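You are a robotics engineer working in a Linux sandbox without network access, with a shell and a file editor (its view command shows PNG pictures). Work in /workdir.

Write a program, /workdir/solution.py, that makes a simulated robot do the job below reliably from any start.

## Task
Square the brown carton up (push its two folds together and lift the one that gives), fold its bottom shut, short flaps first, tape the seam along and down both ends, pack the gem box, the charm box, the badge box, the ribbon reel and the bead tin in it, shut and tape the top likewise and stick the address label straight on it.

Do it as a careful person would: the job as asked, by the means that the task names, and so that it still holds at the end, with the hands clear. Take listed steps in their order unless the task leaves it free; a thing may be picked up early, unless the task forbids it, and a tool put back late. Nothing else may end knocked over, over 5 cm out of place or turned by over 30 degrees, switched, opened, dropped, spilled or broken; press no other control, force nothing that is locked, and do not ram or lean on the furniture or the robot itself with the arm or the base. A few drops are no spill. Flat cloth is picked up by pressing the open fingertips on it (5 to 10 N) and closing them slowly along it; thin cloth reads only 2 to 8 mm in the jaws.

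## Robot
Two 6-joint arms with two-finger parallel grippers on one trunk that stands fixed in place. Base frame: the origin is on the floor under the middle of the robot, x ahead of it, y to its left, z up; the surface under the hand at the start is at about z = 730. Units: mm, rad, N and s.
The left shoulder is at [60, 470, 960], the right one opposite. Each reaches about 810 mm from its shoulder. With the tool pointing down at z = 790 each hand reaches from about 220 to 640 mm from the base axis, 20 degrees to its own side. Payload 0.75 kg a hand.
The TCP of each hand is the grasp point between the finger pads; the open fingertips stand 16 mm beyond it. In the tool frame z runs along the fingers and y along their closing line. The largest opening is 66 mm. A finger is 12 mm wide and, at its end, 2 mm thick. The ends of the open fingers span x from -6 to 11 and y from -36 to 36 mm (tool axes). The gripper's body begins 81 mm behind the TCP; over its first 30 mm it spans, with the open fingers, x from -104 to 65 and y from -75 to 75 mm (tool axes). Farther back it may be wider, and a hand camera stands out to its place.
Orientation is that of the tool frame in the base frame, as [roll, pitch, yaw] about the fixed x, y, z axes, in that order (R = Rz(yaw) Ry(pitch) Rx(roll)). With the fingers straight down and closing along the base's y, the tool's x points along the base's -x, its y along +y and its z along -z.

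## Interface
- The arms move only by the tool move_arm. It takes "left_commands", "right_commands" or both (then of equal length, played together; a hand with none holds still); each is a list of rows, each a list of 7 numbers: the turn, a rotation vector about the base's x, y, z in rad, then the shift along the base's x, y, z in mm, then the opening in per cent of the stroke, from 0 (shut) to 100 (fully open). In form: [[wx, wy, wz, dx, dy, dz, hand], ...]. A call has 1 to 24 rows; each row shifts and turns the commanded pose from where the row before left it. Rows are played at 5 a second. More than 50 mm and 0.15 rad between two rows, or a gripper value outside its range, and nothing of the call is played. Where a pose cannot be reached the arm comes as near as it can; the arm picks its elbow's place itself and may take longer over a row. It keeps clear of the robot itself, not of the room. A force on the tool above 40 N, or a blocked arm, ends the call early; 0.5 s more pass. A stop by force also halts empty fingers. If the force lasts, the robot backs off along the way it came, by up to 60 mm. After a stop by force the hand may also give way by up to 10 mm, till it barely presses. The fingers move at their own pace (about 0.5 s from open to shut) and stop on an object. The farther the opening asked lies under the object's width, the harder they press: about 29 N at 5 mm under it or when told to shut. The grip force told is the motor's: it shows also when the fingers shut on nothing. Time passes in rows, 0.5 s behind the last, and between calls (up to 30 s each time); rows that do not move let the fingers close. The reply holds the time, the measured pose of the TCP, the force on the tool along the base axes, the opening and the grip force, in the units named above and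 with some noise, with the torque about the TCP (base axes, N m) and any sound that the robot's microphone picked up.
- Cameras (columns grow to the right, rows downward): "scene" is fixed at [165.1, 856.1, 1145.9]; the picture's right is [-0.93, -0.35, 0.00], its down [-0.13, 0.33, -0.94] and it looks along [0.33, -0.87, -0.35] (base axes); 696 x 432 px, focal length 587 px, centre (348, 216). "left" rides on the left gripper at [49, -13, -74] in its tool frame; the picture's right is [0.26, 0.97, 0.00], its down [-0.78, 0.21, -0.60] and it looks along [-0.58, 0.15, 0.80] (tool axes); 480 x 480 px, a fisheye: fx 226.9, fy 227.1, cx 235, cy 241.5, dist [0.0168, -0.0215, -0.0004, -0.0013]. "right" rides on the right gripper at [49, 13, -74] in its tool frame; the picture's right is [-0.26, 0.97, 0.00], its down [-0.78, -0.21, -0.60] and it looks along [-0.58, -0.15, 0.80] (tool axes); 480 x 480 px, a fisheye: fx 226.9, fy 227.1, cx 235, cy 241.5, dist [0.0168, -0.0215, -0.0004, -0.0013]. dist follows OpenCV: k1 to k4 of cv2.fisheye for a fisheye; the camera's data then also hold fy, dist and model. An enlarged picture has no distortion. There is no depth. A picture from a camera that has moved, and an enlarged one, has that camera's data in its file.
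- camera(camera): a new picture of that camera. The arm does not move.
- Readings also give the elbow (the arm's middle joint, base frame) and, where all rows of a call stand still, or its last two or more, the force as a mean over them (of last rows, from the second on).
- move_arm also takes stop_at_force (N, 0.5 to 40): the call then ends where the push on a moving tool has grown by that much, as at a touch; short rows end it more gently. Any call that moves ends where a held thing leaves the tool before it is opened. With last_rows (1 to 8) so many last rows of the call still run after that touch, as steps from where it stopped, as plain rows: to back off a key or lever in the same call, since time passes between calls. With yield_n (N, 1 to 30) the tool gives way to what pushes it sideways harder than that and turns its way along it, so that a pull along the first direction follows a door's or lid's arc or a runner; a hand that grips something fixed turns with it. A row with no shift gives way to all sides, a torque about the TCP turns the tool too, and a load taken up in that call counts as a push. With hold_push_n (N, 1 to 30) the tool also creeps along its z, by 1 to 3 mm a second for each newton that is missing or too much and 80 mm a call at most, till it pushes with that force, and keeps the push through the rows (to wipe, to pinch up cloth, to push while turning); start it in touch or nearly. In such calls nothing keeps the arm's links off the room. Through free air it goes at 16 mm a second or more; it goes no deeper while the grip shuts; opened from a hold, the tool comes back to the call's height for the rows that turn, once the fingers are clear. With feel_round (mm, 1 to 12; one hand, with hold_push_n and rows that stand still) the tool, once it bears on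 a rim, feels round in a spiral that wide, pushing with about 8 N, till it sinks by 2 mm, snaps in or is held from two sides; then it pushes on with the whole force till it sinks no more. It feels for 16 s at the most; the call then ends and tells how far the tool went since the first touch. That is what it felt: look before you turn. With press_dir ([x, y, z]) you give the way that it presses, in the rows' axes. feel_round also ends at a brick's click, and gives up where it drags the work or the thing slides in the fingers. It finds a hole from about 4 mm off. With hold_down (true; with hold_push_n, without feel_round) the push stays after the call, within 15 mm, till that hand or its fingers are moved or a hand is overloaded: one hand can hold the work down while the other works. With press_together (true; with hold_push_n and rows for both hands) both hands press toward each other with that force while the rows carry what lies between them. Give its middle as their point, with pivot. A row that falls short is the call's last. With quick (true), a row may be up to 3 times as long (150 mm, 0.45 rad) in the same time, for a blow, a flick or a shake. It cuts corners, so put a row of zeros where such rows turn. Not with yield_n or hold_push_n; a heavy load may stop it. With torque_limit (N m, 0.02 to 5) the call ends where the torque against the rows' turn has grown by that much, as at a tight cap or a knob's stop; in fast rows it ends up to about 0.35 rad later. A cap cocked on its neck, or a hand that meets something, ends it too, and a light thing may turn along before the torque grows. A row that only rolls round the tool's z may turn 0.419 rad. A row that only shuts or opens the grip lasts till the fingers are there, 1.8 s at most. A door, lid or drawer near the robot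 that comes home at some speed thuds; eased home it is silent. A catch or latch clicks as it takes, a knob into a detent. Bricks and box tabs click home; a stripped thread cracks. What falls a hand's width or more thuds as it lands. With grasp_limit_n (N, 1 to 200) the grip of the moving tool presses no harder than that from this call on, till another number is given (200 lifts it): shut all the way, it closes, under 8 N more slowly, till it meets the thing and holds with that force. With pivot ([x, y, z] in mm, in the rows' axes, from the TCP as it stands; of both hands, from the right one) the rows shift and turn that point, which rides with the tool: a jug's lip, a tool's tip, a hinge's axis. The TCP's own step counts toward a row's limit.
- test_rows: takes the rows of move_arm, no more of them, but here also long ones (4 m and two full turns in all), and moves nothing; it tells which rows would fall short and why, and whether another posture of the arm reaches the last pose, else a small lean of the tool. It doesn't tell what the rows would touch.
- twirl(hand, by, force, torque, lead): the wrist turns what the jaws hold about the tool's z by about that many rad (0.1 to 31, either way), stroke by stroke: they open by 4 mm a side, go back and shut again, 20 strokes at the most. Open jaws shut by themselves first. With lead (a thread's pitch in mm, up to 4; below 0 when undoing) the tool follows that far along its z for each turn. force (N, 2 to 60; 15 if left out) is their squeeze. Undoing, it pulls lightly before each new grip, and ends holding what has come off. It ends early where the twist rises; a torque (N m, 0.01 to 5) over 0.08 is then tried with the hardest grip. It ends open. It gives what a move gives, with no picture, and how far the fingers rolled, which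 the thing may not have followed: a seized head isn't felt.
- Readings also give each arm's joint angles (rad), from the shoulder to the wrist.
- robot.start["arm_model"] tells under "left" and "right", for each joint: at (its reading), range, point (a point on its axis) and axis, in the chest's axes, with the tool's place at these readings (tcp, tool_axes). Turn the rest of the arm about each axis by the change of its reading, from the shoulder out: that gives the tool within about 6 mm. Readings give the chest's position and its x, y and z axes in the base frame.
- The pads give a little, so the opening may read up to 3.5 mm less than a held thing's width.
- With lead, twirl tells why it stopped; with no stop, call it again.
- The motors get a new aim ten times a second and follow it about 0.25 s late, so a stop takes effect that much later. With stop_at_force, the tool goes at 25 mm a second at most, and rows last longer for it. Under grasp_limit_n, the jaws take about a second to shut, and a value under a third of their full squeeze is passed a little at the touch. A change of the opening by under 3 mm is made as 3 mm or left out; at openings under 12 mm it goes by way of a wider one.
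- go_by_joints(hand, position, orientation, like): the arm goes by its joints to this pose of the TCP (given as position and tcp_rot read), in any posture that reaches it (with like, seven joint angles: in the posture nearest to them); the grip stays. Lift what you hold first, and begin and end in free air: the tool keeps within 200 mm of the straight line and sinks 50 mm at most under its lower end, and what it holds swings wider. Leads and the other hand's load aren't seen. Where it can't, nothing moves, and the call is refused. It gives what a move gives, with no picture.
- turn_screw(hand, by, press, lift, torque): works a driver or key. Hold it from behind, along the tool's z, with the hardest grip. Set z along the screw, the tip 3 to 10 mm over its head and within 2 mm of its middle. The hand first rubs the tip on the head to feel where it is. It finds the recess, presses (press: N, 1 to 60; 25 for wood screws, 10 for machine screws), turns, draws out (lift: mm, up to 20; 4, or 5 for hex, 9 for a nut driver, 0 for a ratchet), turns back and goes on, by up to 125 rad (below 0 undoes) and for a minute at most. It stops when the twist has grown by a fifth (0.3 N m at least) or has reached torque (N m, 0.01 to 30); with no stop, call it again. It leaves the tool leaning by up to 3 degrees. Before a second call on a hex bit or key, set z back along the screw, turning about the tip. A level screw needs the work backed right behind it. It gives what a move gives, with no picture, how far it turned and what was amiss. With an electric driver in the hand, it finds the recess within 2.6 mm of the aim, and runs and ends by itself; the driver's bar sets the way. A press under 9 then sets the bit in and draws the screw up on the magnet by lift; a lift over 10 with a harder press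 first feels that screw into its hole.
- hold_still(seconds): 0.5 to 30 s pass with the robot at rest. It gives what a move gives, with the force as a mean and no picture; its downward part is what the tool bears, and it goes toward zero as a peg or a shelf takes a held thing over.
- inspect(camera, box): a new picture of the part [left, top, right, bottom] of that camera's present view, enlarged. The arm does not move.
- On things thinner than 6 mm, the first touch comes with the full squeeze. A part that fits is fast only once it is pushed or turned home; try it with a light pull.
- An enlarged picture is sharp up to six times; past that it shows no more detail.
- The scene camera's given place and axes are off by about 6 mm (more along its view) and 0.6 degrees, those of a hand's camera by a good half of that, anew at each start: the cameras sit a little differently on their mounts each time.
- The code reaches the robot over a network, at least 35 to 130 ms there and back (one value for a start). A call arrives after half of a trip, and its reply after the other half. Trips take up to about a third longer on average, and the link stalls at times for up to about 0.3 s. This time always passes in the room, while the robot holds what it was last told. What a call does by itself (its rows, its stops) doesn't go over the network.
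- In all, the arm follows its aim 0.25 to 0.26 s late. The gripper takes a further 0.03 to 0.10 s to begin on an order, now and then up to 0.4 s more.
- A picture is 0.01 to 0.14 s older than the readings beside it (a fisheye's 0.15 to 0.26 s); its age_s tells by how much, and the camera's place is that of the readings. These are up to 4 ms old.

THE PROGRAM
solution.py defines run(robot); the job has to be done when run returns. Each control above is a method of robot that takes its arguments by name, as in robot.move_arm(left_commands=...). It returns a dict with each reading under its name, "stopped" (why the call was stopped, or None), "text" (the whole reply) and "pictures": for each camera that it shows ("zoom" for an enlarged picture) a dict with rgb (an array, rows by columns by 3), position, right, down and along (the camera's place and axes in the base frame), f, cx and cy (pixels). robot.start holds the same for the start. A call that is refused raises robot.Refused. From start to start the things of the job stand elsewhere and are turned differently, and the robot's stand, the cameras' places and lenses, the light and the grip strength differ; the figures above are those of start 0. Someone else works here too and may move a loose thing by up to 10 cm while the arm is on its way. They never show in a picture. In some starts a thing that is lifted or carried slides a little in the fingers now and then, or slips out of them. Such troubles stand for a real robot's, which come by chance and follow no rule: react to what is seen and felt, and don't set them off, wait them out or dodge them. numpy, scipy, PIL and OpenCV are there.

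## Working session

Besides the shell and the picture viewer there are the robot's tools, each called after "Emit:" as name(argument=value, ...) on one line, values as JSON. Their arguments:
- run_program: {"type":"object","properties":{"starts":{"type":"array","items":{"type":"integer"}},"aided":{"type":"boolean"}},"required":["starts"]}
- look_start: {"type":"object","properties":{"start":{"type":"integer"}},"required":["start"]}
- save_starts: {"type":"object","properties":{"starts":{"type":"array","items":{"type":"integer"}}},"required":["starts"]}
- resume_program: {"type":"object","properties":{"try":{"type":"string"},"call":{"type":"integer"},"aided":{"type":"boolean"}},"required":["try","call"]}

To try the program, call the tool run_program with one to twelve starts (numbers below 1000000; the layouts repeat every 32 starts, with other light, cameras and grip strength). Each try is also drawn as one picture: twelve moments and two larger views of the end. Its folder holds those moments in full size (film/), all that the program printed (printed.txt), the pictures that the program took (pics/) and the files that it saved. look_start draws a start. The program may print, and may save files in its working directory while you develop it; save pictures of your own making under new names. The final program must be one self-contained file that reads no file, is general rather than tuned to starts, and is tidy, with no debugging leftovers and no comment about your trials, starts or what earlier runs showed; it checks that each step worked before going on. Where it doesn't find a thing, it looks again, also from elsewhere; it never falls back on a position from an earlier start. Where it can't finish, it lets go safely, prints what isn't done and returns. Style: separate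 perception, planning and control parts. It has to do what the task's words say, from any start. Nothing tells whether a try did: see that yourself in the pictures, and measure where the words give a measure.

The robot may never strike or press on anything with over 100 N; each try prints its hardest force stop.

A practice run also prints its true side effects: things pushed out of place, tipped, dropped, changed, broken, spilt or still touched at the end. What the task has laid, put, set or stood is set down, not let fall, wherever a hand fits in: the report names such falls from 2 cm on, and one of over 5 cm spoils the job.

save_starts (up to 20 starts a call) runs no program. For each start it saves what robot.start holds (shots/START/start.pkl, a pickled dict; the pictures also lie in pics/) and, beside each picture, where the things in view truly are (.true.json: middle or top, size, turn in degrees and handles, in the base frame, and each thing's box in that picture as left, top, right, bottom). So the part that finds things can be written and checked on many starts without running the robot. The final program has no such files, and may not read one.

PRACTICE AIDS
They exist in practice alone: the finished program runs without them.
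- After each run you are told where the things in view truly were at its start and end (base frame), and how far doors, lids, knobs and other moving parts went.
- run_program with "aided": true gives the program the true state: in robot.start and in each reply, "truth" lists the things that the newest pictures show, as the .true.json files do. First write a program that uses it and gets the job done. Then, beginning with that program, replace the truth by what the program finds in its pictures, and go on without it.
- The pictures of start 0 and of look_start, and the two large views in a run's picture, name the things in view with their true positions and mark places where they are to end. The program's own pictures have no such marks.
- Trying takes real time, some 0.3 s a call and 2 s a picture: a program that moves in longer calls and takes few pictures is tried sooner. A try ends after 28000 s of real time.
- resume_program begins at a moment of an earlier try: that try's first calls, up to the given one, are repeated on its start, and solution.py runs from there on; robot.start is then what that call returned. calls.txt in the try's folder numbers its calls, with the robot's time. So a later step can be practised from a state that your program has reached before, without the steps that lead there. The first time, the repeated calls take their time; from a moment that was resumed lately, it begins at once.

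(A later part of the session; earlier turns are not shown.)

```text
truly, at the start (base frame, mm): gem box middle [506.0, 368.0, 744.0], turned -128.0 degrees; brown carton inside top [420.0, -2.0, 808.0], turned -82.0 degrees; charm box middle [377.0, 311.0, 745.0], turned -159.0 degrees; badge box middle [649.0, 259.0, 742.0], turned 90.0 degrees; ribbon reel middle [470.0, 170.0, 744.0], turned -107.0 degrees; bead tin middle [568.0, 231.0, 743.0], turned -24.0 degrees; address label middle [417.0, -503.0, 805.0], turned -86.0 degrees; brown carton left bottom flap middle [375.0, 27.0, 738.0], turned to 0.0 degrees (shut 90.0, open 0.0); brown carton left wall middle [454.0, 39.0, 738.0], turned to 2.0 degrees (shut 90.0, open 0.0); brown carton front bottom flap middle [376.0, -8.0, 732.0], turned to 0.0 degrees (shut 90.0, open 0.0); brown carton back bottom flap middle [398.0, -157.0, 741.0], turned to 0.0 degrees (shut 90.0, open 0.0); brown carton left top flap middle [534.0, 50.0, 738.0], turned to 0.0 degrees (shut 90.0, open 0.0); brown carton right bottom flap middle [407.0, -191.0, 734.0], turned to -0.0 degrees (shut 90.0, open 0.0); brown carton front top flap middle [542.0, 16.0, 732.0], turned to 0.0 degrees (shut 90.0, open 0.0); brown carton back wall middle [481.0, -145.0, 741.0], turned to 178.0 degrees (shut 90.0, open 0.0); brown carton back top flap middle [564.0, -133.0, 741.0], turned to 0.0 degrees (shut 90.0, open 0.0)
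truly, at the end (base frame, mm): brown carton middle [474.0, -3.0, 777.0], turned -31.0 degrees; address label middle [421.0, -97.0, 825.0], turned 58.0 degrees; brown carton left top flap middle [368.0, -30.0, 819.0], turned to 90.0 degrees (shut 90.0, open 0.0); brown carton back top flap middle [409.0, -99.0, 823.0], turned to 90.3 degrees (shut 90.0, open 0.0); brown carton back wall middle [389.0, -132.0, 777.0], turned to 87.8 degrees (shut 90.0, open 0.0); brown carton left wall middle [336.0, -9.0, 777.0], turned to 92.2 degrees (shut 90.0, open 0.0); brown carton front top flap middle [454.0, -36.0, 823.0], turned to 90.2 degrees (shut 90.0, open 0.0); brown carton right top flap middle [495.0, -105.0, 819.0], turned to 90.0 degrees (shut 90.0, open 0.0); brown carton right wall middle [527.0, -126.0, 777.0], turned to 92.2 degrees (shut 90.0, open 0.0); red tape gun middle [503.0, -334.0, 759.0], turned 1.0 degrees; label feeder middle [443.0, -501.0, 767.0], turned -86.0 degrees; carton leaflet middle [735.0, -35.0, 863.0], turned -90.0 degrees
truly, parts that move: brown carton left bottom flap turns from 90 (shut) to 0 (open) degrees: 0 at the start, 0 to 153.3 on the way, 89.7 at the end; brown carton left wall turns from 90 (shut) to 0 (open) degrees: 2 at the start, 2 to 134.3 on the way, 92.2 at the end; brown carton front bottom flap turns from 90 (shut) to 0 (open) degrees: 0 at the start, -1.5 to 90.4 on the way, 90 at the end; brown carton back bottom flap turns from 90 (shut) to 0 (open) degrees: 0 at the start, -2 to 90.3 on the way, 90 at the end; brown carton left top flap turns from 90 (shut) to 0 (open) degrees: 0 at the start, 0 to 154.1 on the way, 90 at the end; brown carton right bottom flap turns from 90 (shut) to 0 (open) degrees: -0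 at the start, -0 to 154.4 on the way, 89.7 at the end; brown carton front top flap turns from 90 (shut) to 0 (open) degrees: 0 at the start, 0 to 90.4 on the way, 90.2 at the end; brown carton back wall turns from 90 (shut) to 0 (open) degrees: 178 at the start, 45.7 to 178 on the way, 87.8 at the end
== survey 85 (cpu 13) [457   4   8   2]
   table 731.8 E 289 gun [ 498.4 -330.6] label [ 417.2 -503.9    3.8] shares [ 9.4  9.6  9.4  9.8  9.8  8.8  9.6 10. ]
== square 141 (cpu 3) [492  16  -5  90]
spot [425 -60 148  58  53  30  19  43  27  50  59  69  52  36]
== stand 163 (cpu 13) [431 -64 149  85]
   short [2.8 4.4 0.6] [-8.2  4.7 -0.6]
   gun 0.91 [-1.5 -0.4  1.6]
   tape + + + + + + + + + + + 0 1 7 8
   tape + + + + + + + + + + + 0 1 10 11
   gun 0.9 [ 1.8 -0.3 -2.1]
   tape + + + + + + + + + + + + + 7 8
== tape 358 (cpu 4) [425 -84 149  93]
turn [445.3 -38.7] 17.18
== turn 389 (cpu 1) [446 -36  70  88]
spot [405  45 135  61  28  23  53  55  39  54]
== pack 573 (cpu 6) [408  42 135  84]
spot [425 -60 148  58  53  23  19  34  47  33  28  65]
   short [ 3.1  4.  -1. ] [-5.3  2.6  1. ]
   [663] STOP stopped in row 7 (right hand): the held thing left the tool <shut_carton:2358 tape_seam:2285 take_gun:2275>
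the grip was lost; backing off
     at [664] take_gun:2275 move:1689
   gun 0.93 [ 1.9 -0.2 -0.8]
   tape + + + + + + + + + + + + + + +
== tape2 739 (cpu 12) [430 -67 149  88]
label -40.0 40 1
   label [-2.6 -0.6  0.5 15.3] 0.78
   label on top [-5.9 31.8 -0.4]
== label 811 (cpu 2) [429 -67 149  88]

start 178: the program ran to its end; ended at 1143 s after 722 calls; force stops 0; side effects: none; picture: runs/101_start178/film.png
truly, at the start (base frame, mm): brown carton middle [421.0, 69.0, 732.0], turned -77.0 degrees; gem box middle [365.0, 424.0, 744.0], turned 169.0 degrees; brown carton inside top [382.0, 60.0, 808.0], turned -77.0 degrees; charm box middle [556.0, 332.0, 745.0], turned 84.0 degrees; badge box middle [474.0, 367.0, 742.0], turned 111.0 degrees; ribbon reel middle [699.0, 321.0, 744.0], turned 105.0 degrees; bead tin middle [456.0, 263.0, 743.0], turned 158.0 degrees; address label middle [509.0, -444.0, 805.0], turned -82.0 degrees; brown carton back bottom flap middle [373.0, -96.0, 741.0], turned to 0.0 degrees (shut 90.0, open 0.0); brown carton front bottom flap middle [339.0, 50.0, 732.0], turned to 0.0 degrees (shut 90.0, open 0.0); brown carton left bottom flap middle [335.0, 85.0, 738.0], turned to 0.0 degrees (shut 90.0, open 0.0); brown carton right bottom flap middle [385.0, -129.0, 734.0], turned to -0.0 degrees (shut 90.0, open 0.0); brown carton back wall middle [455.0, -77.0, 741.0], turned to 178.0 degrees (shut 90.0, open 0.0); brown carton left wall middle [413.0, 104.0, 738.0], turned to 2.0 degrees (shut 90.0, open 0.0); brown carton right wall middle [463.0, -111.0, 734.0], turned to 2.0 degrees (shut 90.0, open 0.0); brown carton left top flap middle [491.0, 122.0, 738.0], turned to 0.0 degrees (shut 90.0,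 open 0.0)
truly, at the end (base frame, mm): brown carton middle [458.0, -10.0, 777.0], turned -27.0 degrees; address label middle [411.0, -108.0, 825.0], turned 63.0 degrees; brown carton left top flap middle [355.0, -45.0, 819.0], turned to 90.0 degrees (shut 90.0, open 0.0); brown carton back top flap middle [401.0, -110.0, 823.0], turned to 90.3 degrees (shut 90.0, open 0.0); brown carton back wall middle [384.0, -144.0, 777.0], turned to 87.8 degrees (shut 90.0, open 0.0); brown carton left wall middle [321.0, -27.0, 777.0], turned to 92.2 degrees (shut 90.0, open 0.0); brown carton front top flap middle [441.0, -44.0, 823.0], turned to 90.2 degrees (shut 90.0, open 0.0); brown carton right top flap middle [488.0, -108.0, 819.0], turned to 90.0 degrees (shut 90.0, open 0.0); red tape gun middle [453.0, -283.0, 759.0], turned 1.0 degrees; brown carton right wall middle [521.0, -127.0, 777.0], turned to 92.2 degrees (shut 90.0, open 0.0); label feeder middle [535.0, -440.0, 767.0], turned -82.0 degrees; carton leaflet middle [715.0, 29.0, 863.0], turned -91.0 degrees
truly, parts that move: brown carton back bottom flap turns from 90 (shut) to 0 (open) degrees: 0 at the start, -2.7 to 90.4 on the way, 90 at the end; brown carton front bottom flap turns from 90 (shut) to 0 (open) degrees: 0 at the start, -2.1 to 90.5 on the way, 90 at the end; brown carton left bottom flap turns from 90 (shut) to 0 (open) degrees: 0 at the start, -0.1 to 154.4 on the way, 89.7 at the end; brown carton right bottom flap turns from 90 (shut) to 0 (open) degrees: -0 at the start, -0 to 153.5 on the way, 89.7 at the end; brown carton back wall turns from 90 (shut) to 0 (open) degrees: 178 at the start, 45.4 to 178 on the way, 87.8 at the end; brown carton left wall turns from 90 (shut) to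 0 (open) degrees: 2 at the start, 2 to 134.6 on the way, 92.2 at the end; brown carton right wall turns from 90 (shut) to 0 (open) degrees: 2 at the start, 2 to 134.6 on the way, 92.2 at the end; brown carton left top flap turns from 90 (shut) to 0 (open) degrees: 0 at the start, 0 to 156 on the way, 90 at the end
== survey 85 (cpu 14) [424  71  13   2]
   table 733.4 E 243 gun [ 453.6 -279. ] label [ 514.3 -442.6    8.5] shares [8.8 9.5 9.5 8.2 9.6 8.8 8.9 9.4]
== square 139 (cpu 4) [480 110  -1  90]
spot [425 -60 148 104  22  29  50  43  27  51  59  68  52  36]
== stand 162 (cpu 3) [433 -57 149  85]
   short [2.1 5.4 0.9] [-12.3   3.    2.9]
   [170] STOP stopped in row 3 (left hand): the held thing left the tool <shut_carton:2354 fold_short_flaps:2166>
   gun 0.95 [-2.  -0.7  2.4]
   tape + + + + + + + + + + + + + + +
== tape 281 (cpu 6) [430 -79 148  93]
turn [450.3 -34. ] 15.96
== turn 312 (cpu 1) [452 -32  69  89]
spot [405  45 135 107  62  23  53  56  38  54]
== pack 501 (cpu 5) [410  44 135  86]
spot [425 -60 148 104  29  24  48  34  47  34  29  66]
   short [3.7 5.3 0. ] [-7.9  1.4  2.8]
   [535] STOP stopped in row 3 (right hand): the held thing left the tool <shut_carton:2354 fold_short_flaps:2166>
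   gun 0.94 [-1.5 -0.6  3.3]
   tape + + + + + + + + + + + + + 10 +
== tape2 648 (cpu 3) [424 -75 154  88]
label -20.0 25.0 1
   label [-2.7  0.9  0.2 16. ] 0.92
   label on top [-5.2 33.4 -0.6]
== label 722 (cpu 2) [424 -76 154  88]

start 179: the program ran to its end; ended at 1364 s after 807 calls; force stops 0; side effects: none; picture: runs/101_start179/film.png
truly, at the start (base frame, mm): brown carton middle [410.0, 130.0, 732.0], turned -90.0 degrees; gem box middle [363.0, 338.0, 744.0], turned -138.0 degrees; brown carton inside top [370.0, 130.0, 808.0], turned -90.0 degrees; charm box middle [323.0, 523.0, 745.0], turned 122.0 degrees; badge box middle [532.0, 503.0, 742.0], turned -162.0 degrees; ribbon reel middle [432.0, 445.0, 744.0], turned 43.0 degrees; bead tin middle [580.0, 166.0, 743.0], turned -35.0 degrees; address label middle [465.0, -390.0, 805.0], turned -90.0 degrees; brown carton back bottom flap middle [326.0, -20.0, 741.0], turned to 0.0 degrees (shut 90.0, open 0.0); brown carton back wall middle [410.0, -20.0, 741.0], turned to 178.0 degrees (shut 90.0, open 0.0); brown carton front bottom flap middle [326.0, 130.0, 732.0], turned to 0.0 degrees (shut 90.0, open 0.0); brown carton left bottom flap middle [330.0, 165.0, 738.0], turned to 0.0 degrees (shut 90.0, open 0.0); brown carton left wall middle [410.0, 165.0, 738.0], turned to 2.0 degrees (shut 90.0, open 0.0); brown carton back top flap middle [494.0, -20.0, 741.0], turned to 0.0 degrees (shut 90.0, open 0.0); brown carton left top flap middle [490.0, 165.0, 738.0], turned to 0.0 degrees (shut 90.0, open 0.0); brown carton front top flap middle [494.0, 130.0, 732.0], turned to 0.0 degrees (shut 90.0, open 0.0)
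truly, at the end (base frame, mm): brown carton middle [389.0, -101.0, 777.0], turned 155.0 degrees; address label middle [411.0, -61.0, 825.0], turned 65.0 degrees; brown carton right top flap middle [356.0, 0.0, 817.0], turned to 92.8 degrees (shut 90.0, open 0.0); brown carton front top flap middle [406.0, -66.0, 823.0], turned to 90.5 degrees (shut 90.0, open 0.0); brown carton right wall middle [322.0, 16.0, 777.0], turned to 90.3 degrees (shut 90.0, open 0.0); brown carton back top flap middle [440.0, 3.0, 823.0], turned to 90.3 degrees (shut 90.0, open 0.0); red tape gun middle [455.0, -236.0, 759.0], turned 2.0 degrees; brown carton back wall middle [456.0, 38.0, 777.0], turned to 89.7 degrees (shut 90.0, open 0.0); label feeder middle [491.0, -390.0, 767.0], turned -90.0 degrees
truly, parts that move: brown carton back bottom flap turns from 90 (shut) to 0 (open) degrees: 0 at the start, -4.4 to 90.5 on the way, 90 at the end; brown carton back wall turns from 90 (shut) to 0 (open) degrees: 178 at the start, 46.8 to 178 on the way, 89.7 at the end; brown carton front bottom flap turns from 90 (shut) to 0 (open) degrees: 0 at the start, -1.5 to 90.5 on the way, 90 at the end; brown carton left bottom flap turns from 90 (shut) to 0 (open) degrees: 0 at the start, 0 to 155.2 on the way, 89.7 at the end; brown carton left wall turns from 90 (shut) to 0 (open) degrees: 2 at the start, 2 to 133.2 on the way, 90.3 at the end; brown carton back top flap turns from 90 (shut) to 0 (open) degrees: 0 at the start, -2.7 to 90.8 on the way, 90.3 at the end; brown carton left top flap turns from 90 (shut) to 0 (open) degrees: 0 at the start, 0 to 154.2 on the way, 92.2 at the end; brown carton front top flap turns from 90 (shut) to 0 (open) degrees: 0 at the start, -0.2 to 90.9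 on the way, 90.5 at the end
== survey 85 (cpu 14) [413 128   0   2]
   table 731.4 E 243 gun [ 450.6 -232.8] label [ 465.9 -392.4   -0.1] shares [ 8.9  9.3  9.1  9.2 10.   9.5  8.3 10. ]
== square 143 (cpu 5) [480 146 -11  88]
spot [375 -30 152  54  23  21  35  46  39  63  54  71  37  36]
== stand 165 (cpu 3) [368 -27 153  83]
   short [4.2 3.1 0.2] [-8.8  3.8 -0.1]
   gun 0.93 [-5.3 -1.8  6. ]
   tape + + + + + + + + + + + 1 1 + +
   tape + + + + + + + + + + + 1 1 + +
   gun 0.93 [-3.8 -1.7  4.9]
   tape + + + + + + + + + + + + + + 11
== tape 371 (cpu 5) [363 -48 152  91]
turn [423. -33.] 12.33
== turn 404 (cpu 11) [422 -32  61  90]
spot [375  30 142  77  44  21  51  62  37  63]
== pack 588 (cpu 5) [377  30 143  89]
spot [425 -15 148 104  20  15  35  33  22  21  32  78]
   short [ 3.8  2.8 -1.7] [-5.3  2.7  1. ]
   [620] STOP stopped in row 2 (right hand): the held thing left the tool <shut_carton:2354 fold_short_flaps:2166>
   gun 0.92 [-1.5 -1.6  3.8]
   tape + + + + + + + + + + + + + + +
== tape2 734 (cpu 9) [425 -34 155  90]
label -20.0 30.0 1
   label [-0.6 -2.4 -0.8 14.1] 0.92
   label on top [-2.4 32.4  0.2]
== label 807 (cpu 2) [424 -34 155  90]

start 184: the program ran to its end; ended at 1335 s after 818 calls; force stops 0; side effects: none; picture: runs/101_start184/film.png
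truly, at the start (base frame, mm): brown carton middle [380.0, 114.0, 732.0], turned -91.0 degrees; gem box middle [428.0, 314.0, 744.0], turned 135.0 degrees; brown carton inside top [341.0, 115.0, 808.0], turned -91.0 degrees; charm box middle [441.0, 425.0, 745.0], turned 28.0 degrees; badge box middle [549.0, 430.0, 742.0], turned -106.0 degrees; ribbon reel middle [330.0, 478.0, 744.0], turned -72.0 degrees; bead tin middle [677.0, 406.0, 743.0], turned 133.0 degrees; address label middle [569.0, -393.0, 805.0], turned -100.0 degrees; brown carton back bottom flap middle [293.0, -34.0, 741.0], turned to 0.0 degrees (shut 90.0, open 0.0); brown carton back wall middle [377.0, -36.0, 741.0], turned to 178.0 degrees (shut 90.0, open 0.0); brown carton front bottom flap middle [296.0, 116.0, 732.0], turned to 0.0 degrees (shut 90.0, open 0.0); brown carton left bottom flap middle [301.0, 151.0, 738.0], turned to 0.0 degrees (shut 90.0, open 0.0); brown carton back top flap middle [461.0, -38.0, 741.0], turned to 0.0 degrees (shut 90.0, open 0.0); brown carton left wall middle [381.0, 149.0, 738.0], turned to 2.0 degrees (shut 90.0, open 0.0); brown carton front top flap middle [464.0, 112.0, 732.0], turned to 0.0 degrees (shut 90.0, open 0.0); brown carton left top flap middle [461.0, 148.0, 738.0], turned to 0.0 degrees (shut 90.0, open 0.0)
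truly, at the end (base frame, mm): brown carton middle [439.0, 38.0, 777.0], turned -31.0 degrees; address label middle [386.0, -57.0, 825.0], turned 60.0 degrees; brown carton left top flap middle [337.0, 10.0, 818.0], turned to 91.5 degrees (shut 90.0, open 0.0); brown carton back top flap middle [381.0, -62.0, 823.0], turned to 90.4 degrees (shut 90.0, open 0.0); brown carton left wall middle [304.0, 29.0, 777.0], turned to 89.3 degrees (shut 90.0, open 0.0); brown carton front top flap middle [420.0, 6.0, 823.0], turned to 90.4 degrees (shut 90.0, open 0.0); brown carton back wall middle [362.0, -94.0, 777.0], turned to 90.7 degrees (shut 90.0, open 0.0); brown carton right top flap middle [464.0, -66.0, 818.0], turned to 92.0 degrees (shut 90.0, open 0.0); brown carton right wall middle [497.0, -85.0, 777.0], turned to 89.3 degrees (shut 90.0, open 0.0); red tape gun middle [448.0, -235.0, 759.0], turned 1.0 degrees; carton leaflet middle [675.0, 104.0, 863.0], turned -88.0 degrees; label feeder middle [594.0, -397.0, 767.0], turned -100.0 degrees
truly, parts that move: brown carton back bottom flap turns from 90 (shut) to 0 (open) degrees: 0 at the start, -1.6 to 90.6 on the way, 90 at the end; brown carton back wall turns from 90 (shut) to 0 (open) degrees: 178 at the start, 45.6 to 178 on the way, 90.7 at the end; brown carton front bottom flap turns from 90 (shut) to 0 (open) degrees: 0 at the start, -1.9 to 90.6 on the way, 90 at the end; brown carton left bottom flap turns from 90 (shut) to 0 (open) degrees: 0 at the start, 0 to 157.4 on the way, 90 at the end; brown carton back top flap turns from 90 (shut) to 0 (open) degrees: 0 at the start, 0 to 90.6 on the way, 90.4 at the end; brown carton left wall turns from 90 (shut) to 0 (open) degrees: 2 at the start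, 2 to 134.4 on the way, 89.3 at the end; brown carton front top flap turns from 90 (shut) to 0 (open) degrees: 0 at the start, -2.6 to 90.6 on the way, 90.4 at the end; brown carton left top flap turns from 90 (shut) to 0 (open) degrees: 0 at the start, 0 to 155.9 on the way, 91.5 at the end
== survey 85 (cpu 14) [382 113  -1   2]
   table 732.4 E 243 gun [ 450.8 -231.5] label [ 570.8 -393.6   -9.5] shares [ 8.3  9.3  9.6  9.2 10.   9.9  9.1  9.5]
== square 143 (cpu 4) [456 163   1  90]
spot [375 -30 152  54  22  21  49  46  39  63  55  71  37  35]
== stand 162 (cpu 4) [374 -24 152  90]
   short [2.3 4.2 1.1] [-9.6  2.4  0.2]
   [171] STOP stopped in row 2 (right hand): the held thing left the tool <shut_carton:2354 fold_short_flaps:2166>
   gun 0.86 [-3.9 -1.   4.5]
   tape + + + + + + + + + + -0 -0 -0 + +
   tape + + + + + + + + + + 1 -0 1 + +
   gun 0.85 [-6.  -1.4  3.8]
   tape + + + + + + + + + + + + + 11 10
== tape 371 (cpu 5) [371 -52 155  90]
turn [391.2  -6.9] 13.74
== turn 403 (cpu 5) [391  -7  51  91]
spot [405  45 135 107  21  23  53  55  39  54]
== pack 594 (cpu 4) [410  46 136  90]
spot [405 -15 148  84  16  10  59  28  36  24  28  77]
   short [ 3.2  2.5 -0.7] [-6.2  3.3  0.5]
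   [629] STOP stopped in row 3 (left hand): the held thing left the tool <shut_carton:2354 fold_short_flaps:2166>
   gun 0.97 [ 3.1 -1.1 -1.7]
   tape + + + + + + + + + + + + + 12 +
== tape2 745 (cpu 7) [403 -29 150  91]
label -10.0 25.0 1
   label [-2.2 -0.4  0.1 14.3] 0.96
   label on top [-1.3 32.9  0.2]
== label 818 (cpu 1) [403 -29 150  91]

start 185: the program ran to its end; ended at 1163 s after 714 calls; force stops 0; side effects: none; picture: runs/101_start185/film.png
truly, at the start (base frame, mm): brown carton middle [424.0, 10.0, 732.0], turned -85.0 degrees; gem box middle [569.0, 353.0, 744.0], turned 35.0 degrees; brown carton inside top [384.0, 7.0, 808.0], turned -85.0 degrees; charm box middle [316.0, 201.0, 745.0], turned -57.0 degrees; badge box middle [389.0, 304.0, 742.0], turned -89.0 degrees; ribbon reel middle [453.0, 217.0, 744.0], turned 178.0 degrees; bead tin middle [327.0, 406.0, 743.0], turned 77.0 degrees; address label middle [459.0, -507.0, 805.0], turned -65.0 degrees; label feeder middle [482.0, -496.0, 767.0], turned -65.0 degrees; folded blue t-shirt middle [315.0, -960.0, 761.0], turned -89.0 degrees; folded blue t-shirt middle [325.0, -956.0, 740.0], turned -91.0 degrees; red tape gun middle [449.0, -331.0, 759.0], turned 2.0 degrees; blue t-shirt middle [593.0, -919.0, 761.0], its own corners (two of the hem, then the upper outer ends) [[607.0, -953.0, 737.0], [610.0, -926.0, 731.0], [678.0, -861.0, 731.0], [492.0, -946.0, 731.0]], the middle of its top edge [575.0, -875.0, 732.0], 21% lying open; brown carton left wall middle [421.0, 45.0, 738.0], turned to 2.0 degrees (shut 90.0, open 0.0); brown carton left top flap middle [500.0, 52.0, 738.0], turned to 0.0 degrees (shut 90.0, open 0.0); brown carton left bottom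 flap middle [341.0, 39.0, 738.0], turned to 0.0 degrees (shut 90.0, open 0.0)
truly, at the end (base frame, mm): brown carton middle [457.0, 1.0, 777.0], turned -27.0 degrees; address label middle [411.0, -98.0, 825.0], turned 63.0 degrees; brown carton left top flap middle [357.0, -34.0, 817.0], turned to 93.2 degrees (shut 90.0, open 0.0); brown carton back top flap middle [404.0, -102.0, 823.0], turned to 90.5 degrees (shut 90.0, open 0.0); brown carton back wall middle [387.0, -136.0, 777.0], turned to 90.1 degrees (shut 90.0, open 0.0); brown carton left wall middle [323.0, -16.0, 777.0], turned to 89.9 degrees (shut 90.0, open 0.0); brown carton front top flap middle [440.0, -33.0, 823.0], turned to 90.5 degrees (shut 90.0, open 0.0); brown carton right top flap middle [487.0, -102.0, 817.0], turned to 93.3 degrees (shut 90.0, open 0.0); red tape gun middle [450.0, -333.0, 759.0], turned 1.0 degrees; brown carton right wall middle [521.0, -119.0, 777.0], turned to 89.9 degrees (shut 90.0, open 0.0); label feeder middle [482.0, -496.0, 767.0], turned -65.0 degrees
truly, parts that move: brown carton left wall turns from 90 (shut) to 0 (open) degrees: 2 at the start, 2 to 133.9 on the way, 89.9 at the end; brown carton left top flap turns from 90 (shut) to 0 (open) degrees: 0 at the start, 0 to 157.9 on the way, 93.2 at the end; brown carton left bottom flap turns from 90 (shut) to 0 (open) degrees: 0 at the start, 0 to 155.4 on the way, 89.7 at the end; brown carton right wall turns from 90 (shut) to 0 (open) degrees: 2 at the start, 2 to 94.4 on the way, 89.9 at the end; brown carton right bottom flap turns from 90 (shut) to 0 (open) degrees: -0 at the start, -0 to 155 on the way, 89.7 at the end; brown carton back wall turns from 90 (shut) to 0 (open) degrees: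 178 at the start, 46.1 to 178 on the way, 90.1 at the end; brown carton back bottom flap turns from 90 (shut) to 0 (open) degrees: 0 at the start, -1.6 to 90.6 on the way, 90 at the end; brown carton back top flap turns from 90 (shut) to 0 (open) degrees: 0 at the start, -1.9 to 90.7 on the way, 90.5 at the end
== survey 85 (cpu 13) [423   6   4   2]
   table 731.2 E 239 gun [ 444.5 -334.5] label [ 451.9 -512.    23.8] shares [ 9.7  9.3  9.2  9.4 10.   9.9  9.9  9.8]
== square 136 (cpu 4) [491  57  -5  90]
spot [425 -60 148 108  50  30  38  44  28  50  58  69  50  36]
== stand 158 (cpu 3) [423 -54 148  84]
   short [0.6 1.2 0.1] [-7.7  3.7 -0.8]
   gun 0.98 [-5.5 -0.7  4.1]
   tape + + + + + + + + + + + + + 12 11
== tape 272 (cpu 2) [418 -69 143  90]
turn [438.4 -23.9] 12.84
== turn 304 (cpu 1) [438 -21  70  90]
spot [420  45 128 126  25  21  51  47  36  36]
== pack 494 (cpu 4) [415  33 124  89]
spot [425 -60 148 108  50  23  38  33  47  33  28  65]
   short [1.7 3.2 0.6] [-5.1  2.4  1.1]
   [527] STOP stopped in row 1 (right hand): the held thing left the tool <shut_carton:2354 fold_short_flaps:2166>
   gun 0.9 [-4.2 -0.3  1.9]
   tape + + + + + + + + + + + + + 12 +
== tape2 642 (cpu 3) [421 -72 152  90]
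label -20.0 35.0 1
   label [-4.1  1.7  0.9 15.4] 0.91
   label on top [-3.3 32.6  0.5]
== label 714 (cpu 1) [421 -72 152  90]

start 187: the program ran to its end; ended at 1174 s after 702 calls; force stops 0; side effects: none; picture: runs/101_start187/film.png
truly, at the start (base frame, mm): brown carton middle [399.0, 41.0, 732.0], turned -90.0 degrees; gem box middle [393.0, 254.0, 744.0], turned 60.0 degrees; brown carton inside top [359.0, 40.0, 808.0], turned -90.0 degrees; charm box middle [499.0, 218.0, 745.0], turned -150.0 degrees; badge box middle [527.0, 337.0, 742.0], turned -1.0 degrees; ribbon reel middle [592.0, 258.0, 744.0], turned -39.0 degrees; bead tin middle [494.0, 422.0, 743.0], turned -53.0 degrees; address label middle [535.0, -490.0, 805.0], turned -107.0 degrees; brown carton back bottom flap middle [316.0, -110.0, 741.0], turned to 0.0 degrees (shut 90.0, open 0.0); brown carton back wall middle [400.0, -109.0, 741.0], turned to 178.0 degrees (shut 90.0, open 0.0); brown carton front bottom flap middle [315.0, 40.0, 732.0], turned to 0.0 degrees (shut 90.0, open 0.0); brown carton left bottom flap middle [318.0, 75.0, 738.0], turned to 0.0 degrees (shut 90.0, open 0.0); brown carton left wall middle [398.0, 76.0, 738.0], turned to 2.0 degrees (shut 90.0, open 0.0); brown carton back top flap middle [484.0, -109.0, 741.0], turned to 0.0 degrees (shut 90.0, open 0.0); brown carton front top flap middle [482.0, 41.0, 732.0], turned to 0.0 degrees (shut 90.0, open 0.0); brown carton left top flap middle [478.0, 76.0, 738.0], turned to 0.0 degrees (shut 90.0, open 0.0)
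truly, at the end (base frame, mm): brown carton middle [450.0, -2.0, 777.0], turned -28.0 degrees; address label middle [402.0, -101.0, 825.0], turned 63.0 degrees; brown carton left top flap middle [349.0, -35.0, 819.0], turned to 90.7 degrees (shut 90.0, open 0.0); brown carton back top flap middle [396.0, -104.0, 823.0], turned to 90.4 degrees (shut 90.0, open 0.0); brown carton back wall middle [378.0, -137.0, 777.0], turned to 90.1 degrees (shut 90.0, open 0.0); brown carton front top flap middle [432.0, -35.0, 823.0], turned to 90.3 degrees (shut 90.0, open 0.0); brown carton left wall middle [316.0, -17.0, 777.0], turned to 89.9 degrees (shut 90.0, open 0.0); red tape gun middle [452.0, -335.0, 759.0], turned 1.0 degrees; label feeder middle [561.0, -498.0, 767.0], turned -107.0 degrees
truly, parts that move: brown carton back bottom flap turns from 90 (shut) to 0 (open) degrees: 0 at the start, 0 to 90.6 on the way, 90 at the end; brown carton back wall turns from 90 (shut) to 0 (open) degrees: 178 at the start, 45.9 to 178 on the way, 90.1 at the end; brown carton front bottom flap turns from 90 (shut) to 0 (open) degrees: 0 at the start, -0.6 to 90.5 on the way, 90 at the end; brown carton left bottom flap turns from 90 (shut) to 0 (open) degrees: 0 at the start, -1.2 to 153.6 on the way, 89.7 at the end; brown carton left wall turns from 90 (shut) to 0 (open) degrees: 2 at the start, 2 to 134.1 on the way, 89.9 at the end; brown carton back top flap turns from 90 (shut) to 0 (open) degrees: 0 at the start, -1.8 to 90.6 on the way, 90.4 at the end; brown carton front top flap turns from 90 (shut) to 0 (open) degrees: 0 at the start, 0 to 90.6 on the way, 90.3 at the end; brown carton left top flap turns from 90 (shut) to 0 (open) degrees: 0 at the start, 0 to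 153.5 on the way, 90.7 at the end
== survey 85 (cpu 13) [404  41   1   2]
   table 731.2 E 245 gun [ 453.  -329.9] label [ 538.5 -490.1  -17.4] shares [9.9 9.3 8.5 9.5 9.8 8.9 9.1 9.8]
== square 143 (cpu 4) [474  54  -6  89]
spot [425 -60 148 102  49  30  35  44  27  50  58  69  50  36]
== stand 167 (cpu 3) [448 -71 150  79]
   short [ 2.5  1.6 -0.3] [-7.2  3.9  2.1]
   gun 0.96 [-5.8 -0.5  4.4]
   tape + + + + + + + + + + + + + + +
== tape 279 (cpu 3) [439 -83 147  91]
turn [458.8 -38.1] 16.96
== turn 310 (cpu 1) [460 -36  70  91]
spot [345  30 165  45  22  24  43  46  39  74]
== pack 488 (cpu 18) [345  31 165  90]
spot [425 -60 148 102  49  23  35  33  47  33  28  65]
   short [ 3.2  2.5 -1.1] [-5.1  1.8  0.4]
   gun 0.96 [-1.6 -0.2  3.1]
   tape + + + + + + + + + + + + + + +
== tape2 631 (cpu 3) [418 -70 152  90]
label -20.0 35.0 1
   label [-0.7  0.1  0.1 18. ] 0.95
   label on top [-4.  34.   0.6]
== label 702 (cpu 1) [418 -69 152  90]

start 189: the program ran to its end; ended at 1544 s after 953 calls; force stops 0; side effects: none; picture: runs/101_start189/film.png
truly, at the start (base frame, mm): brown carton middle [464.0, 43.0, 732.0], turned -84.0 degrees; gem box middle [414.0, 327.0, 744.0], turned 179.0 degrees; brown carton inside top [424.0, 39.0, 808.0], turned -84.0 degrees; charm box middle [351.0, 424.0, 745.0], turned -157.0 degrees; badge box middle [332.0, 242.0, 742.0], turned 9.0 degrees; ribbon reel middle [558.0, 435.0, 744.0], turned 151.0 degrees; bead tin middle [460.0, 454.0, 743.0], turned -151.0 degrees; address label middle [398.0, -436.0, 805.0], turned -88.0 degrees; brown carton back bottom flap middle [396.0, -115.0, 741.0], turned to 0.0 degrees (shut 90.0, open 0.0); brown carton front bottom flap middle [380.0, 34.0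, 732.0], turned to 0.0 degrees (shut 90.0, open 0.0); brown carton left bottom flap middle [380.0, 70.0, 738.0], turned to 0.0 degrees (shut 90.0, open 0.0); brown carton back wall middle [479.0, -106.0, 741.0], turned to 178.0 degrees (shut 90.0, open 0.0); brown carton left wall middle [460.0, 78.0, 738.0], turned to 2.0 degrees (shut 90.0, open 0.0); brown carton back top flap middle [562.0, -97.0, 741.0], turned to 0.0 degrees (shut 90.0, open 0.0); brown carton front top flap middle [547.0, 52.0, 732.0], turned to 0.0 degrees (shut 90.0, open 0.0); brown carton left top flap middle [539.0, 86.0, 738.0], turned to 0.0 degrees (shut 90.0, open 0.0)
truly, at the end (base frame, mm): address label middle [353.0, -429.0, 780.0], turned -87.0 degrees; label feeder middle [427.0, -438.0, 767.0], turned -87.0 degrees; red tape gun middle [458.0, -265.0, 759.0], turned 2.0 degrees
truly, parts that move: brown carton back bottom flap turns from 90 (shut) to 0 (open) degrees: 0 at the start, -4.8 to 90.4 on the way, 90 at the end; brown carton front bottom flap turns from 90 (shut) to 0 (open) degrees: 0 at the start, -3.1 to 90.4 on the way, 90 at the end; brown carton left bottom flap turns from 90 (shut) to 0 (open) degrees: 0 at the start, 0 to 154.2 on the way, 89.7 at the end; brown carton back wall turns from 90 (shut) to 0 (open) degrees: 178 at the start, 45 to 178 on the way, 87.8 at the end; brown carton left wall turns from 90 (shut) to 0 (open) degrees: 2 at the start, 2 to 135 on the way, 92.2 at the end; brown carton back top flap turns from 90 (shut) to 0 (open) degrees: 0 at the start, -1.9 to 90.5 on the way, 90.1 at the end; brown carton front top flap turns from 90 (shut) to 0 (open) degrees: 0 at the start, 0 to 90.4 on the way, 90.3 at the end; brown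 carton left top flap turns from 90 (shut) to 0 (open) degrees: 0 at the start, 0 to 157 on the way, 90.2 at the end
== survey 85 (cpu 13) [469  38   5   2]
   table 730.1 E 245 gun [ 450.8 -286.1] label [ 398.4 -441.3    1.3] shares [9.3 9.5 8.1 8.6 9.4 9.1 9.7 8.1]
== square 142 (cpu 4) [463  75   0  91]
INJECT
   gun now [ 449.1 -312.7   20.7  729.1]
spot [415 -60 148  92  20  29 -12  49  36  51  56  76  49  37]
== stand 179 (cpu 21) [413 -58 149  85]
spot [415 -60 148  92  20  29 -12  49  36  51  56  76  49  37]
   short [ 4.6 10.3  1.9] [-11.9   5.    1.2]
   [188] STOP stopped in row 2 (right hand): the held thing left the tool <shut_carton:2354 fold_short_flaps:2166>
spot [415 -60 148  92  24  45 -12  51  56  76  49  37]
drag gun
   gun 0.89 [-3.6 -1.7  2.9]
   tape + + + + + + + + + + + + + 9 9
== tape 313 (cpu 41) [409 -77 147  93]
turn [429.3 -32.4] 16.05
== turn 344 (cpu 2) [429 -29  70  88]
spot [390  45 142  90  39  24  53  62  42  63]
spot [330 -60 112  30  21  30  20]
spot [405  30 135 105  35  49  27]
== pack 562 (cpu 34) [408  28 134  87]
spot [415 -45 148  92  20  16  19  26  41  30  26  73]
   short [3.5 3.7 0.3] [-6.   1.4 -0.2]
   [597] STOP stopped in row 3 (right hand): the held thing left the tool <shut_carton:2354 fold_short_flaps:2166>
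   gun 0.72 [-17.3  -1.1  14. ]
   tape + + + + + + + + + + + + + 11 +
== tape2 711 (cpu 11) [434 -71 152  88]
the address label is nowhere to be seen; backing off
     at [762] stick_label:2533 take_label:2455 find:1884 seek:1876
the address label is nowhere to be seen; backing off
     at [824] stick_label:2533 take_label:2455 find:1884 seek:1876
the address label is nowhere to be seen; backing off
     at [886] stick_label:2533 take_label:2455 find:1884 seek:1876
the address label is nowhere to be seen; backing off
     at [948] stick_label:2533 take_label:2455 find:1884 seek:1876
FAILED Stuck('the address label is nowhere to be seen')
```

```bash
cd /workdir/dev; python3 tp.py 101_ | cut -c1-220; python3 tp3.py 101 | cut -c1-220
```

```text
101 167  B 21.8    -4    5 +++++++++++++++ -3.3 -3.5 -3.9 -4.2 -5.0 -5.2 |   8   9  -9 -10 -10 -13 -11
101 167  T 21.9    -6    7 +++++++++++++++ -3.0 -2.8 -3.3 -3.7 -4.2 -5.2 |   8  11  -7 -12 -11
101 173  B 21.8   -14   16 +++++++++++..++ -2.1 -1.8 -1.8 -2.0 -2.3 -2.6 |  20  19  -8  -9 -10 -11 -13
101 173  B 22.4     4   -2 +++++++++++++++ -1.2 -1.2 -0.6 -0.9 -1.4 -2.2 |  20  19 -16 -20 -20
101 173  T 22.1     2   -2 +++++++++++++++ -2.7 -2.1 -1.7 -2.4 -2.6 -3.8 |  18  18 -16 -19 -21
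101 174  B 21.8    -4    4 +++++++++++++++ -3.0 -2.9 -2.9 -3.1 -3.4 -4.5 |   9  11 -10 -14 -13
101 174  T 21.8     4   -2 +++++++++++++++ -1.7 -1.9 -1.6 -1.7 -1.8 -13.8 |  12  16 -11 -15 -14
101 175  B 21.8    -1    3 +++++++++++++++ -2.3 -2.1 -1.6 -2.0 -2.2 -2.8 |  15  16 -16 -18 -16
101 175  T 21.8     7   -4 +++++++++++++++ -1.7 -1.6 -0.8 -1.9 -2.2 -2.9 |  13  16 -12 -15 -15
101 176  B 21.9     3   -3 +++++++++++++++ -2.4 -2.3 -2.3 -2.5 -3.1 -4.0 |  13  15  -9 -14 -13
101 176  T 21.9     5   -2 +++++++++++++++ -2.7 -2.3 -2.6 -2.4 -2.5 -3.3 |  11  14  -9 -14 -13
101 177  B 21.9    -2    2 +++++++++++..++ -2.0 -1.8 -2.4 -2.8 -3.4 -4.3 |  17  17 -11 -11 -11 -13 -13
101 177  B 21.8     2   -2 +++++++++++++++ -1.5 -1.5 -1.6 -2.4 -2.5 -3.3 |  18  18 -10 -12 -16
101 177  T 22.0     2   -1 +++++++++++++++ -1.2 -1.1 -1.3 -2.7 -3.1 -4.2 |  16  18 -12 -15 -15
101 178  B 21.9    -2    2 +++++++++++++++ -2.1 -2.2 -2.4 -2.9 -3.3 -4.1 |  15  16 -13 -14 -15 -18 -19
101 178  T 21.9    -2    3 +++++++++++++++ -1.9 -1.9 -1.8 -2.9 -3.4 -4.6 |  14  16 -13 -16 -17
101 179  B 22.0    -5    6 +++++++++++..++ -1.8 -2.2 -1.8 -2.2 -3.0 -3.5 |  16  15 -11 -11 -11 -14 -12
101 179  B 22.0    -4    5 +++++++++++++++ -1.7 -1.7 -1.9 -2.1 -2.4 -13.2 |  16  16 -12 -14 -12
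101 179  T 22.0    -2    4 +++++++++++++++ -1.8 -1.5 -1.5 -2.7 -3.1 -3.9 |  16  16 -12 -14 -16
101 184  B 21.8    -4    4 ++++++++++...++  2.0  1.7  1.4  0.7 -0.2 -1.0 |  12  14 -10 -10 -10 -13 -11
101 184  B 21.8    -6    4 +++++++++++++++ -2.8 -3.1 -3.2 -3.6 -3.7 -12.3 |  10  11 -11 -14 -14
101 184  T 21.8     3   -2 +++++++++++++++ -1.6 -1.9 -1.8 -2.2 -2.3 -3.3 |  14  16 -13 -16 -15
101 185  B 21.7    -6    4 +++++++++++++++ -2.5 -2.5 -2.7 -3.2 -3.3 -3.9 |  13  15 -11 -13 -12
101 185  T 22.0    -4    2 +++++++++++++++ -3.0 -2.7 -3.0 -3.1 -3.5 -11.4 |  12  13  -8 -13 -11
101 187  B 21.8    -6    4 +++++++++++++++ -3.2 -3.5 -3.4 -7.4 -8.7 -9.8 |  17  17 -13 -16 -19
101 187  T 21.8    -2    3 +++++++++++++++ -3.1 -3.2 -2.9 -3.7 -4.2 -12.8 |  17  17 -14 -17 -20
101 189  B 21.8   449   21                  | 
101 189  B 21.8    -4    3 +++++++++++++++ -1.9 -1.8 -1.8 -1.7 -1.9 -2.8 |  15  15 -12 -13 -15 -13
101 189  T 22.1   -17   14 +++++++++++++++ -2.7 -2.4 -2.1 -2.5 -3.0 -3.7 |  15  14 -11 -13 -11
167 B ++++  94 -1.4 s-120 lat   3 yaw -1(  1) | s  35 lat  -9 yaw -3(  4) | s  93 lat -16 yaw -3(  4)
167 T ++++  88 -0.4 s-116 lat   3 yaw  0(  0) | s  36 lat  -3 yaw -2(  2) | s  92 lat  -1 yaw -1(  2)
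173 B ++..  93 -1.6 s-118 lat   1 yaw  0(  2) | s  40 lat -13 yaw -2(  5) | s  94 lat -20 yaw -3(  5)
173 B ++++  94 -1.3 s-118 lat   3 yaw -1(  1) | s  34 lat   3 yaw  0(  1) | s  91 lat  19 yaw -4(  1)
173 T ++++  88 -0.1 s-117 lat   1 yaw  0(  0) | s  37 lat  -2 yaw  2(  0) | s  89 lat   9 yaw -1(  0)
174 B ++++  91 -0.9 s-121 lat  -1 yaw -1(  1) | s  34 lat  -7 yaw  1(  1) | s  87 lat  -6 yaw -1(  2)
174 T ++++  90 -0.5 s-119 lat   7 yaw -2(  0) | s  36 lat  -5 yaw -2(  2) | s  88 lat  -5 yaw -1(  2)
175 B ++++  93 -0.5 s-114 lat   0 yaw  1(  1) | s  35 lat  -7 yaw -1(  4) | s  93 lat -13 yaw -3(  5)
175 T ++++  88 -0.9 s-115 lat   3 yaw -1(  1) | s  34 lat   0 yaw  0(  1) | s  91 lat  10 yaw -3(  1)
176 B ++++  93 -2.0 s-121 lat   2 yaw -2(  2) | s  32 lat  -8 yaw -5(  5) | s  91 lat  -6 yaw -6(  5)
176 T ++++  90 -0.5 s-117 lat   5 yaw -1(  0) | s  35 lat  -0 yaw  0(  1) | s  90 lat  -0 yaw  0(  1)
177 B ++..  94 -0.4 s-115 lat  -0 yaw  1(  0) | s  38 lat -13 yaw -2(  3) | s  94 lat -16 yaw -2(  3)
177 B ++++  92  0.1 s-119 lat   1 yaw  0(  0) | s  31 lat  -3 yaw -1(  1) | s  91 lat  -5 yaw  0(  1)
177 T ++++  88  0.7 s-118 lat   2 yaw -1(  0) | s  33 lat   0 yaw  0(  0) | s  90 lat  11 yaw -3(  0)
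178 B ++++  94 -0.5 s-118 lat   1 yaw -2(  0) | s  36 lat -11 yaw -4(  3) | s  92 lat -11 yaw -4(  3)
178 T ++++  88  0.4 s-119 lat  -1 yaw  0(  0) | s  34 lat  -9 yaw -2(  3) | s  88 lat  -8 yaw -2(  3)
179 B ++..  92 -1.3 s-121 lat  -5 yaw  0(  1) | s  36 lat -12 yaw -2(  4) | s  89 lat -18 yaw -2(  4)
179 B ++++  91 -0.5 s-118 lat  -1 yaw  1(  1) | s  37 lat  -8 yaw -1(  3) | s  88 lat -11 yaw -1(  3)
179 T ++++  90 -0.2 s-121 lat   4 yaw -2(  0) | s  30 lat  -9 yaw -5(  4) | s  87 lat -11 yaw -4(  4)
184 B +...  91 -1.7 s-121 lat  -1 yaw -1(  2) | s  29 lat -15 yaw -3(  5) | s  89 lat -18 yaw -5(  6)
184 B ++++  90 -0.5 s-120 lat  -0 yaw  0(  1) | s  33 lat  -9 yaw -1(  3) | s  90 lat -12 yaw -1(  3)
184 T ++++  90 -0.2 s-122 lat   3 yaw -1(  0) | s  32 lat  -2 yaw -1(  1) | s  86 lat  -4 yaw  0(  1)
185 B ++++  90 -1.5 s-121 lat   5 yaw  1(  1) | s  29 lat  -6 yaw  0(  2) | s  89 lat -10 yaw  1(  2)
185 T ++++  90 -0.5 s-118 lat   4 yaw -2(  0) | s  35 lat  -3 yaw -3(  3) | s  90 lat  -8 yaw -1(  3)
187 B ++++  91 -0.4 s-117 lat   2 yaw  1(  0) | s  30 lat  -1 yaw -2(  2) | s  87 lat   1 yaw -2(  2)
187 T ++++  90  0.3 s-118 lat   3 yaw -2(  1) | s  36 lat  -5 yaw -3(  3) | s  87 lat  -3 yaw -3(  3)
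189 B ++++  94 -1.4 s-113 lat  -2 yaw  1(  1) | s  41 lat  -9 yaw -3(  4) | s  92 lat -16 yaw -3(  4)
189 T ++++  88 -0.2 s-118 lat  -0 yaw  1(  0) | s  37 lat -10 yaw -1(  3) | s  90 lat -11 yaw -2(  4)
```

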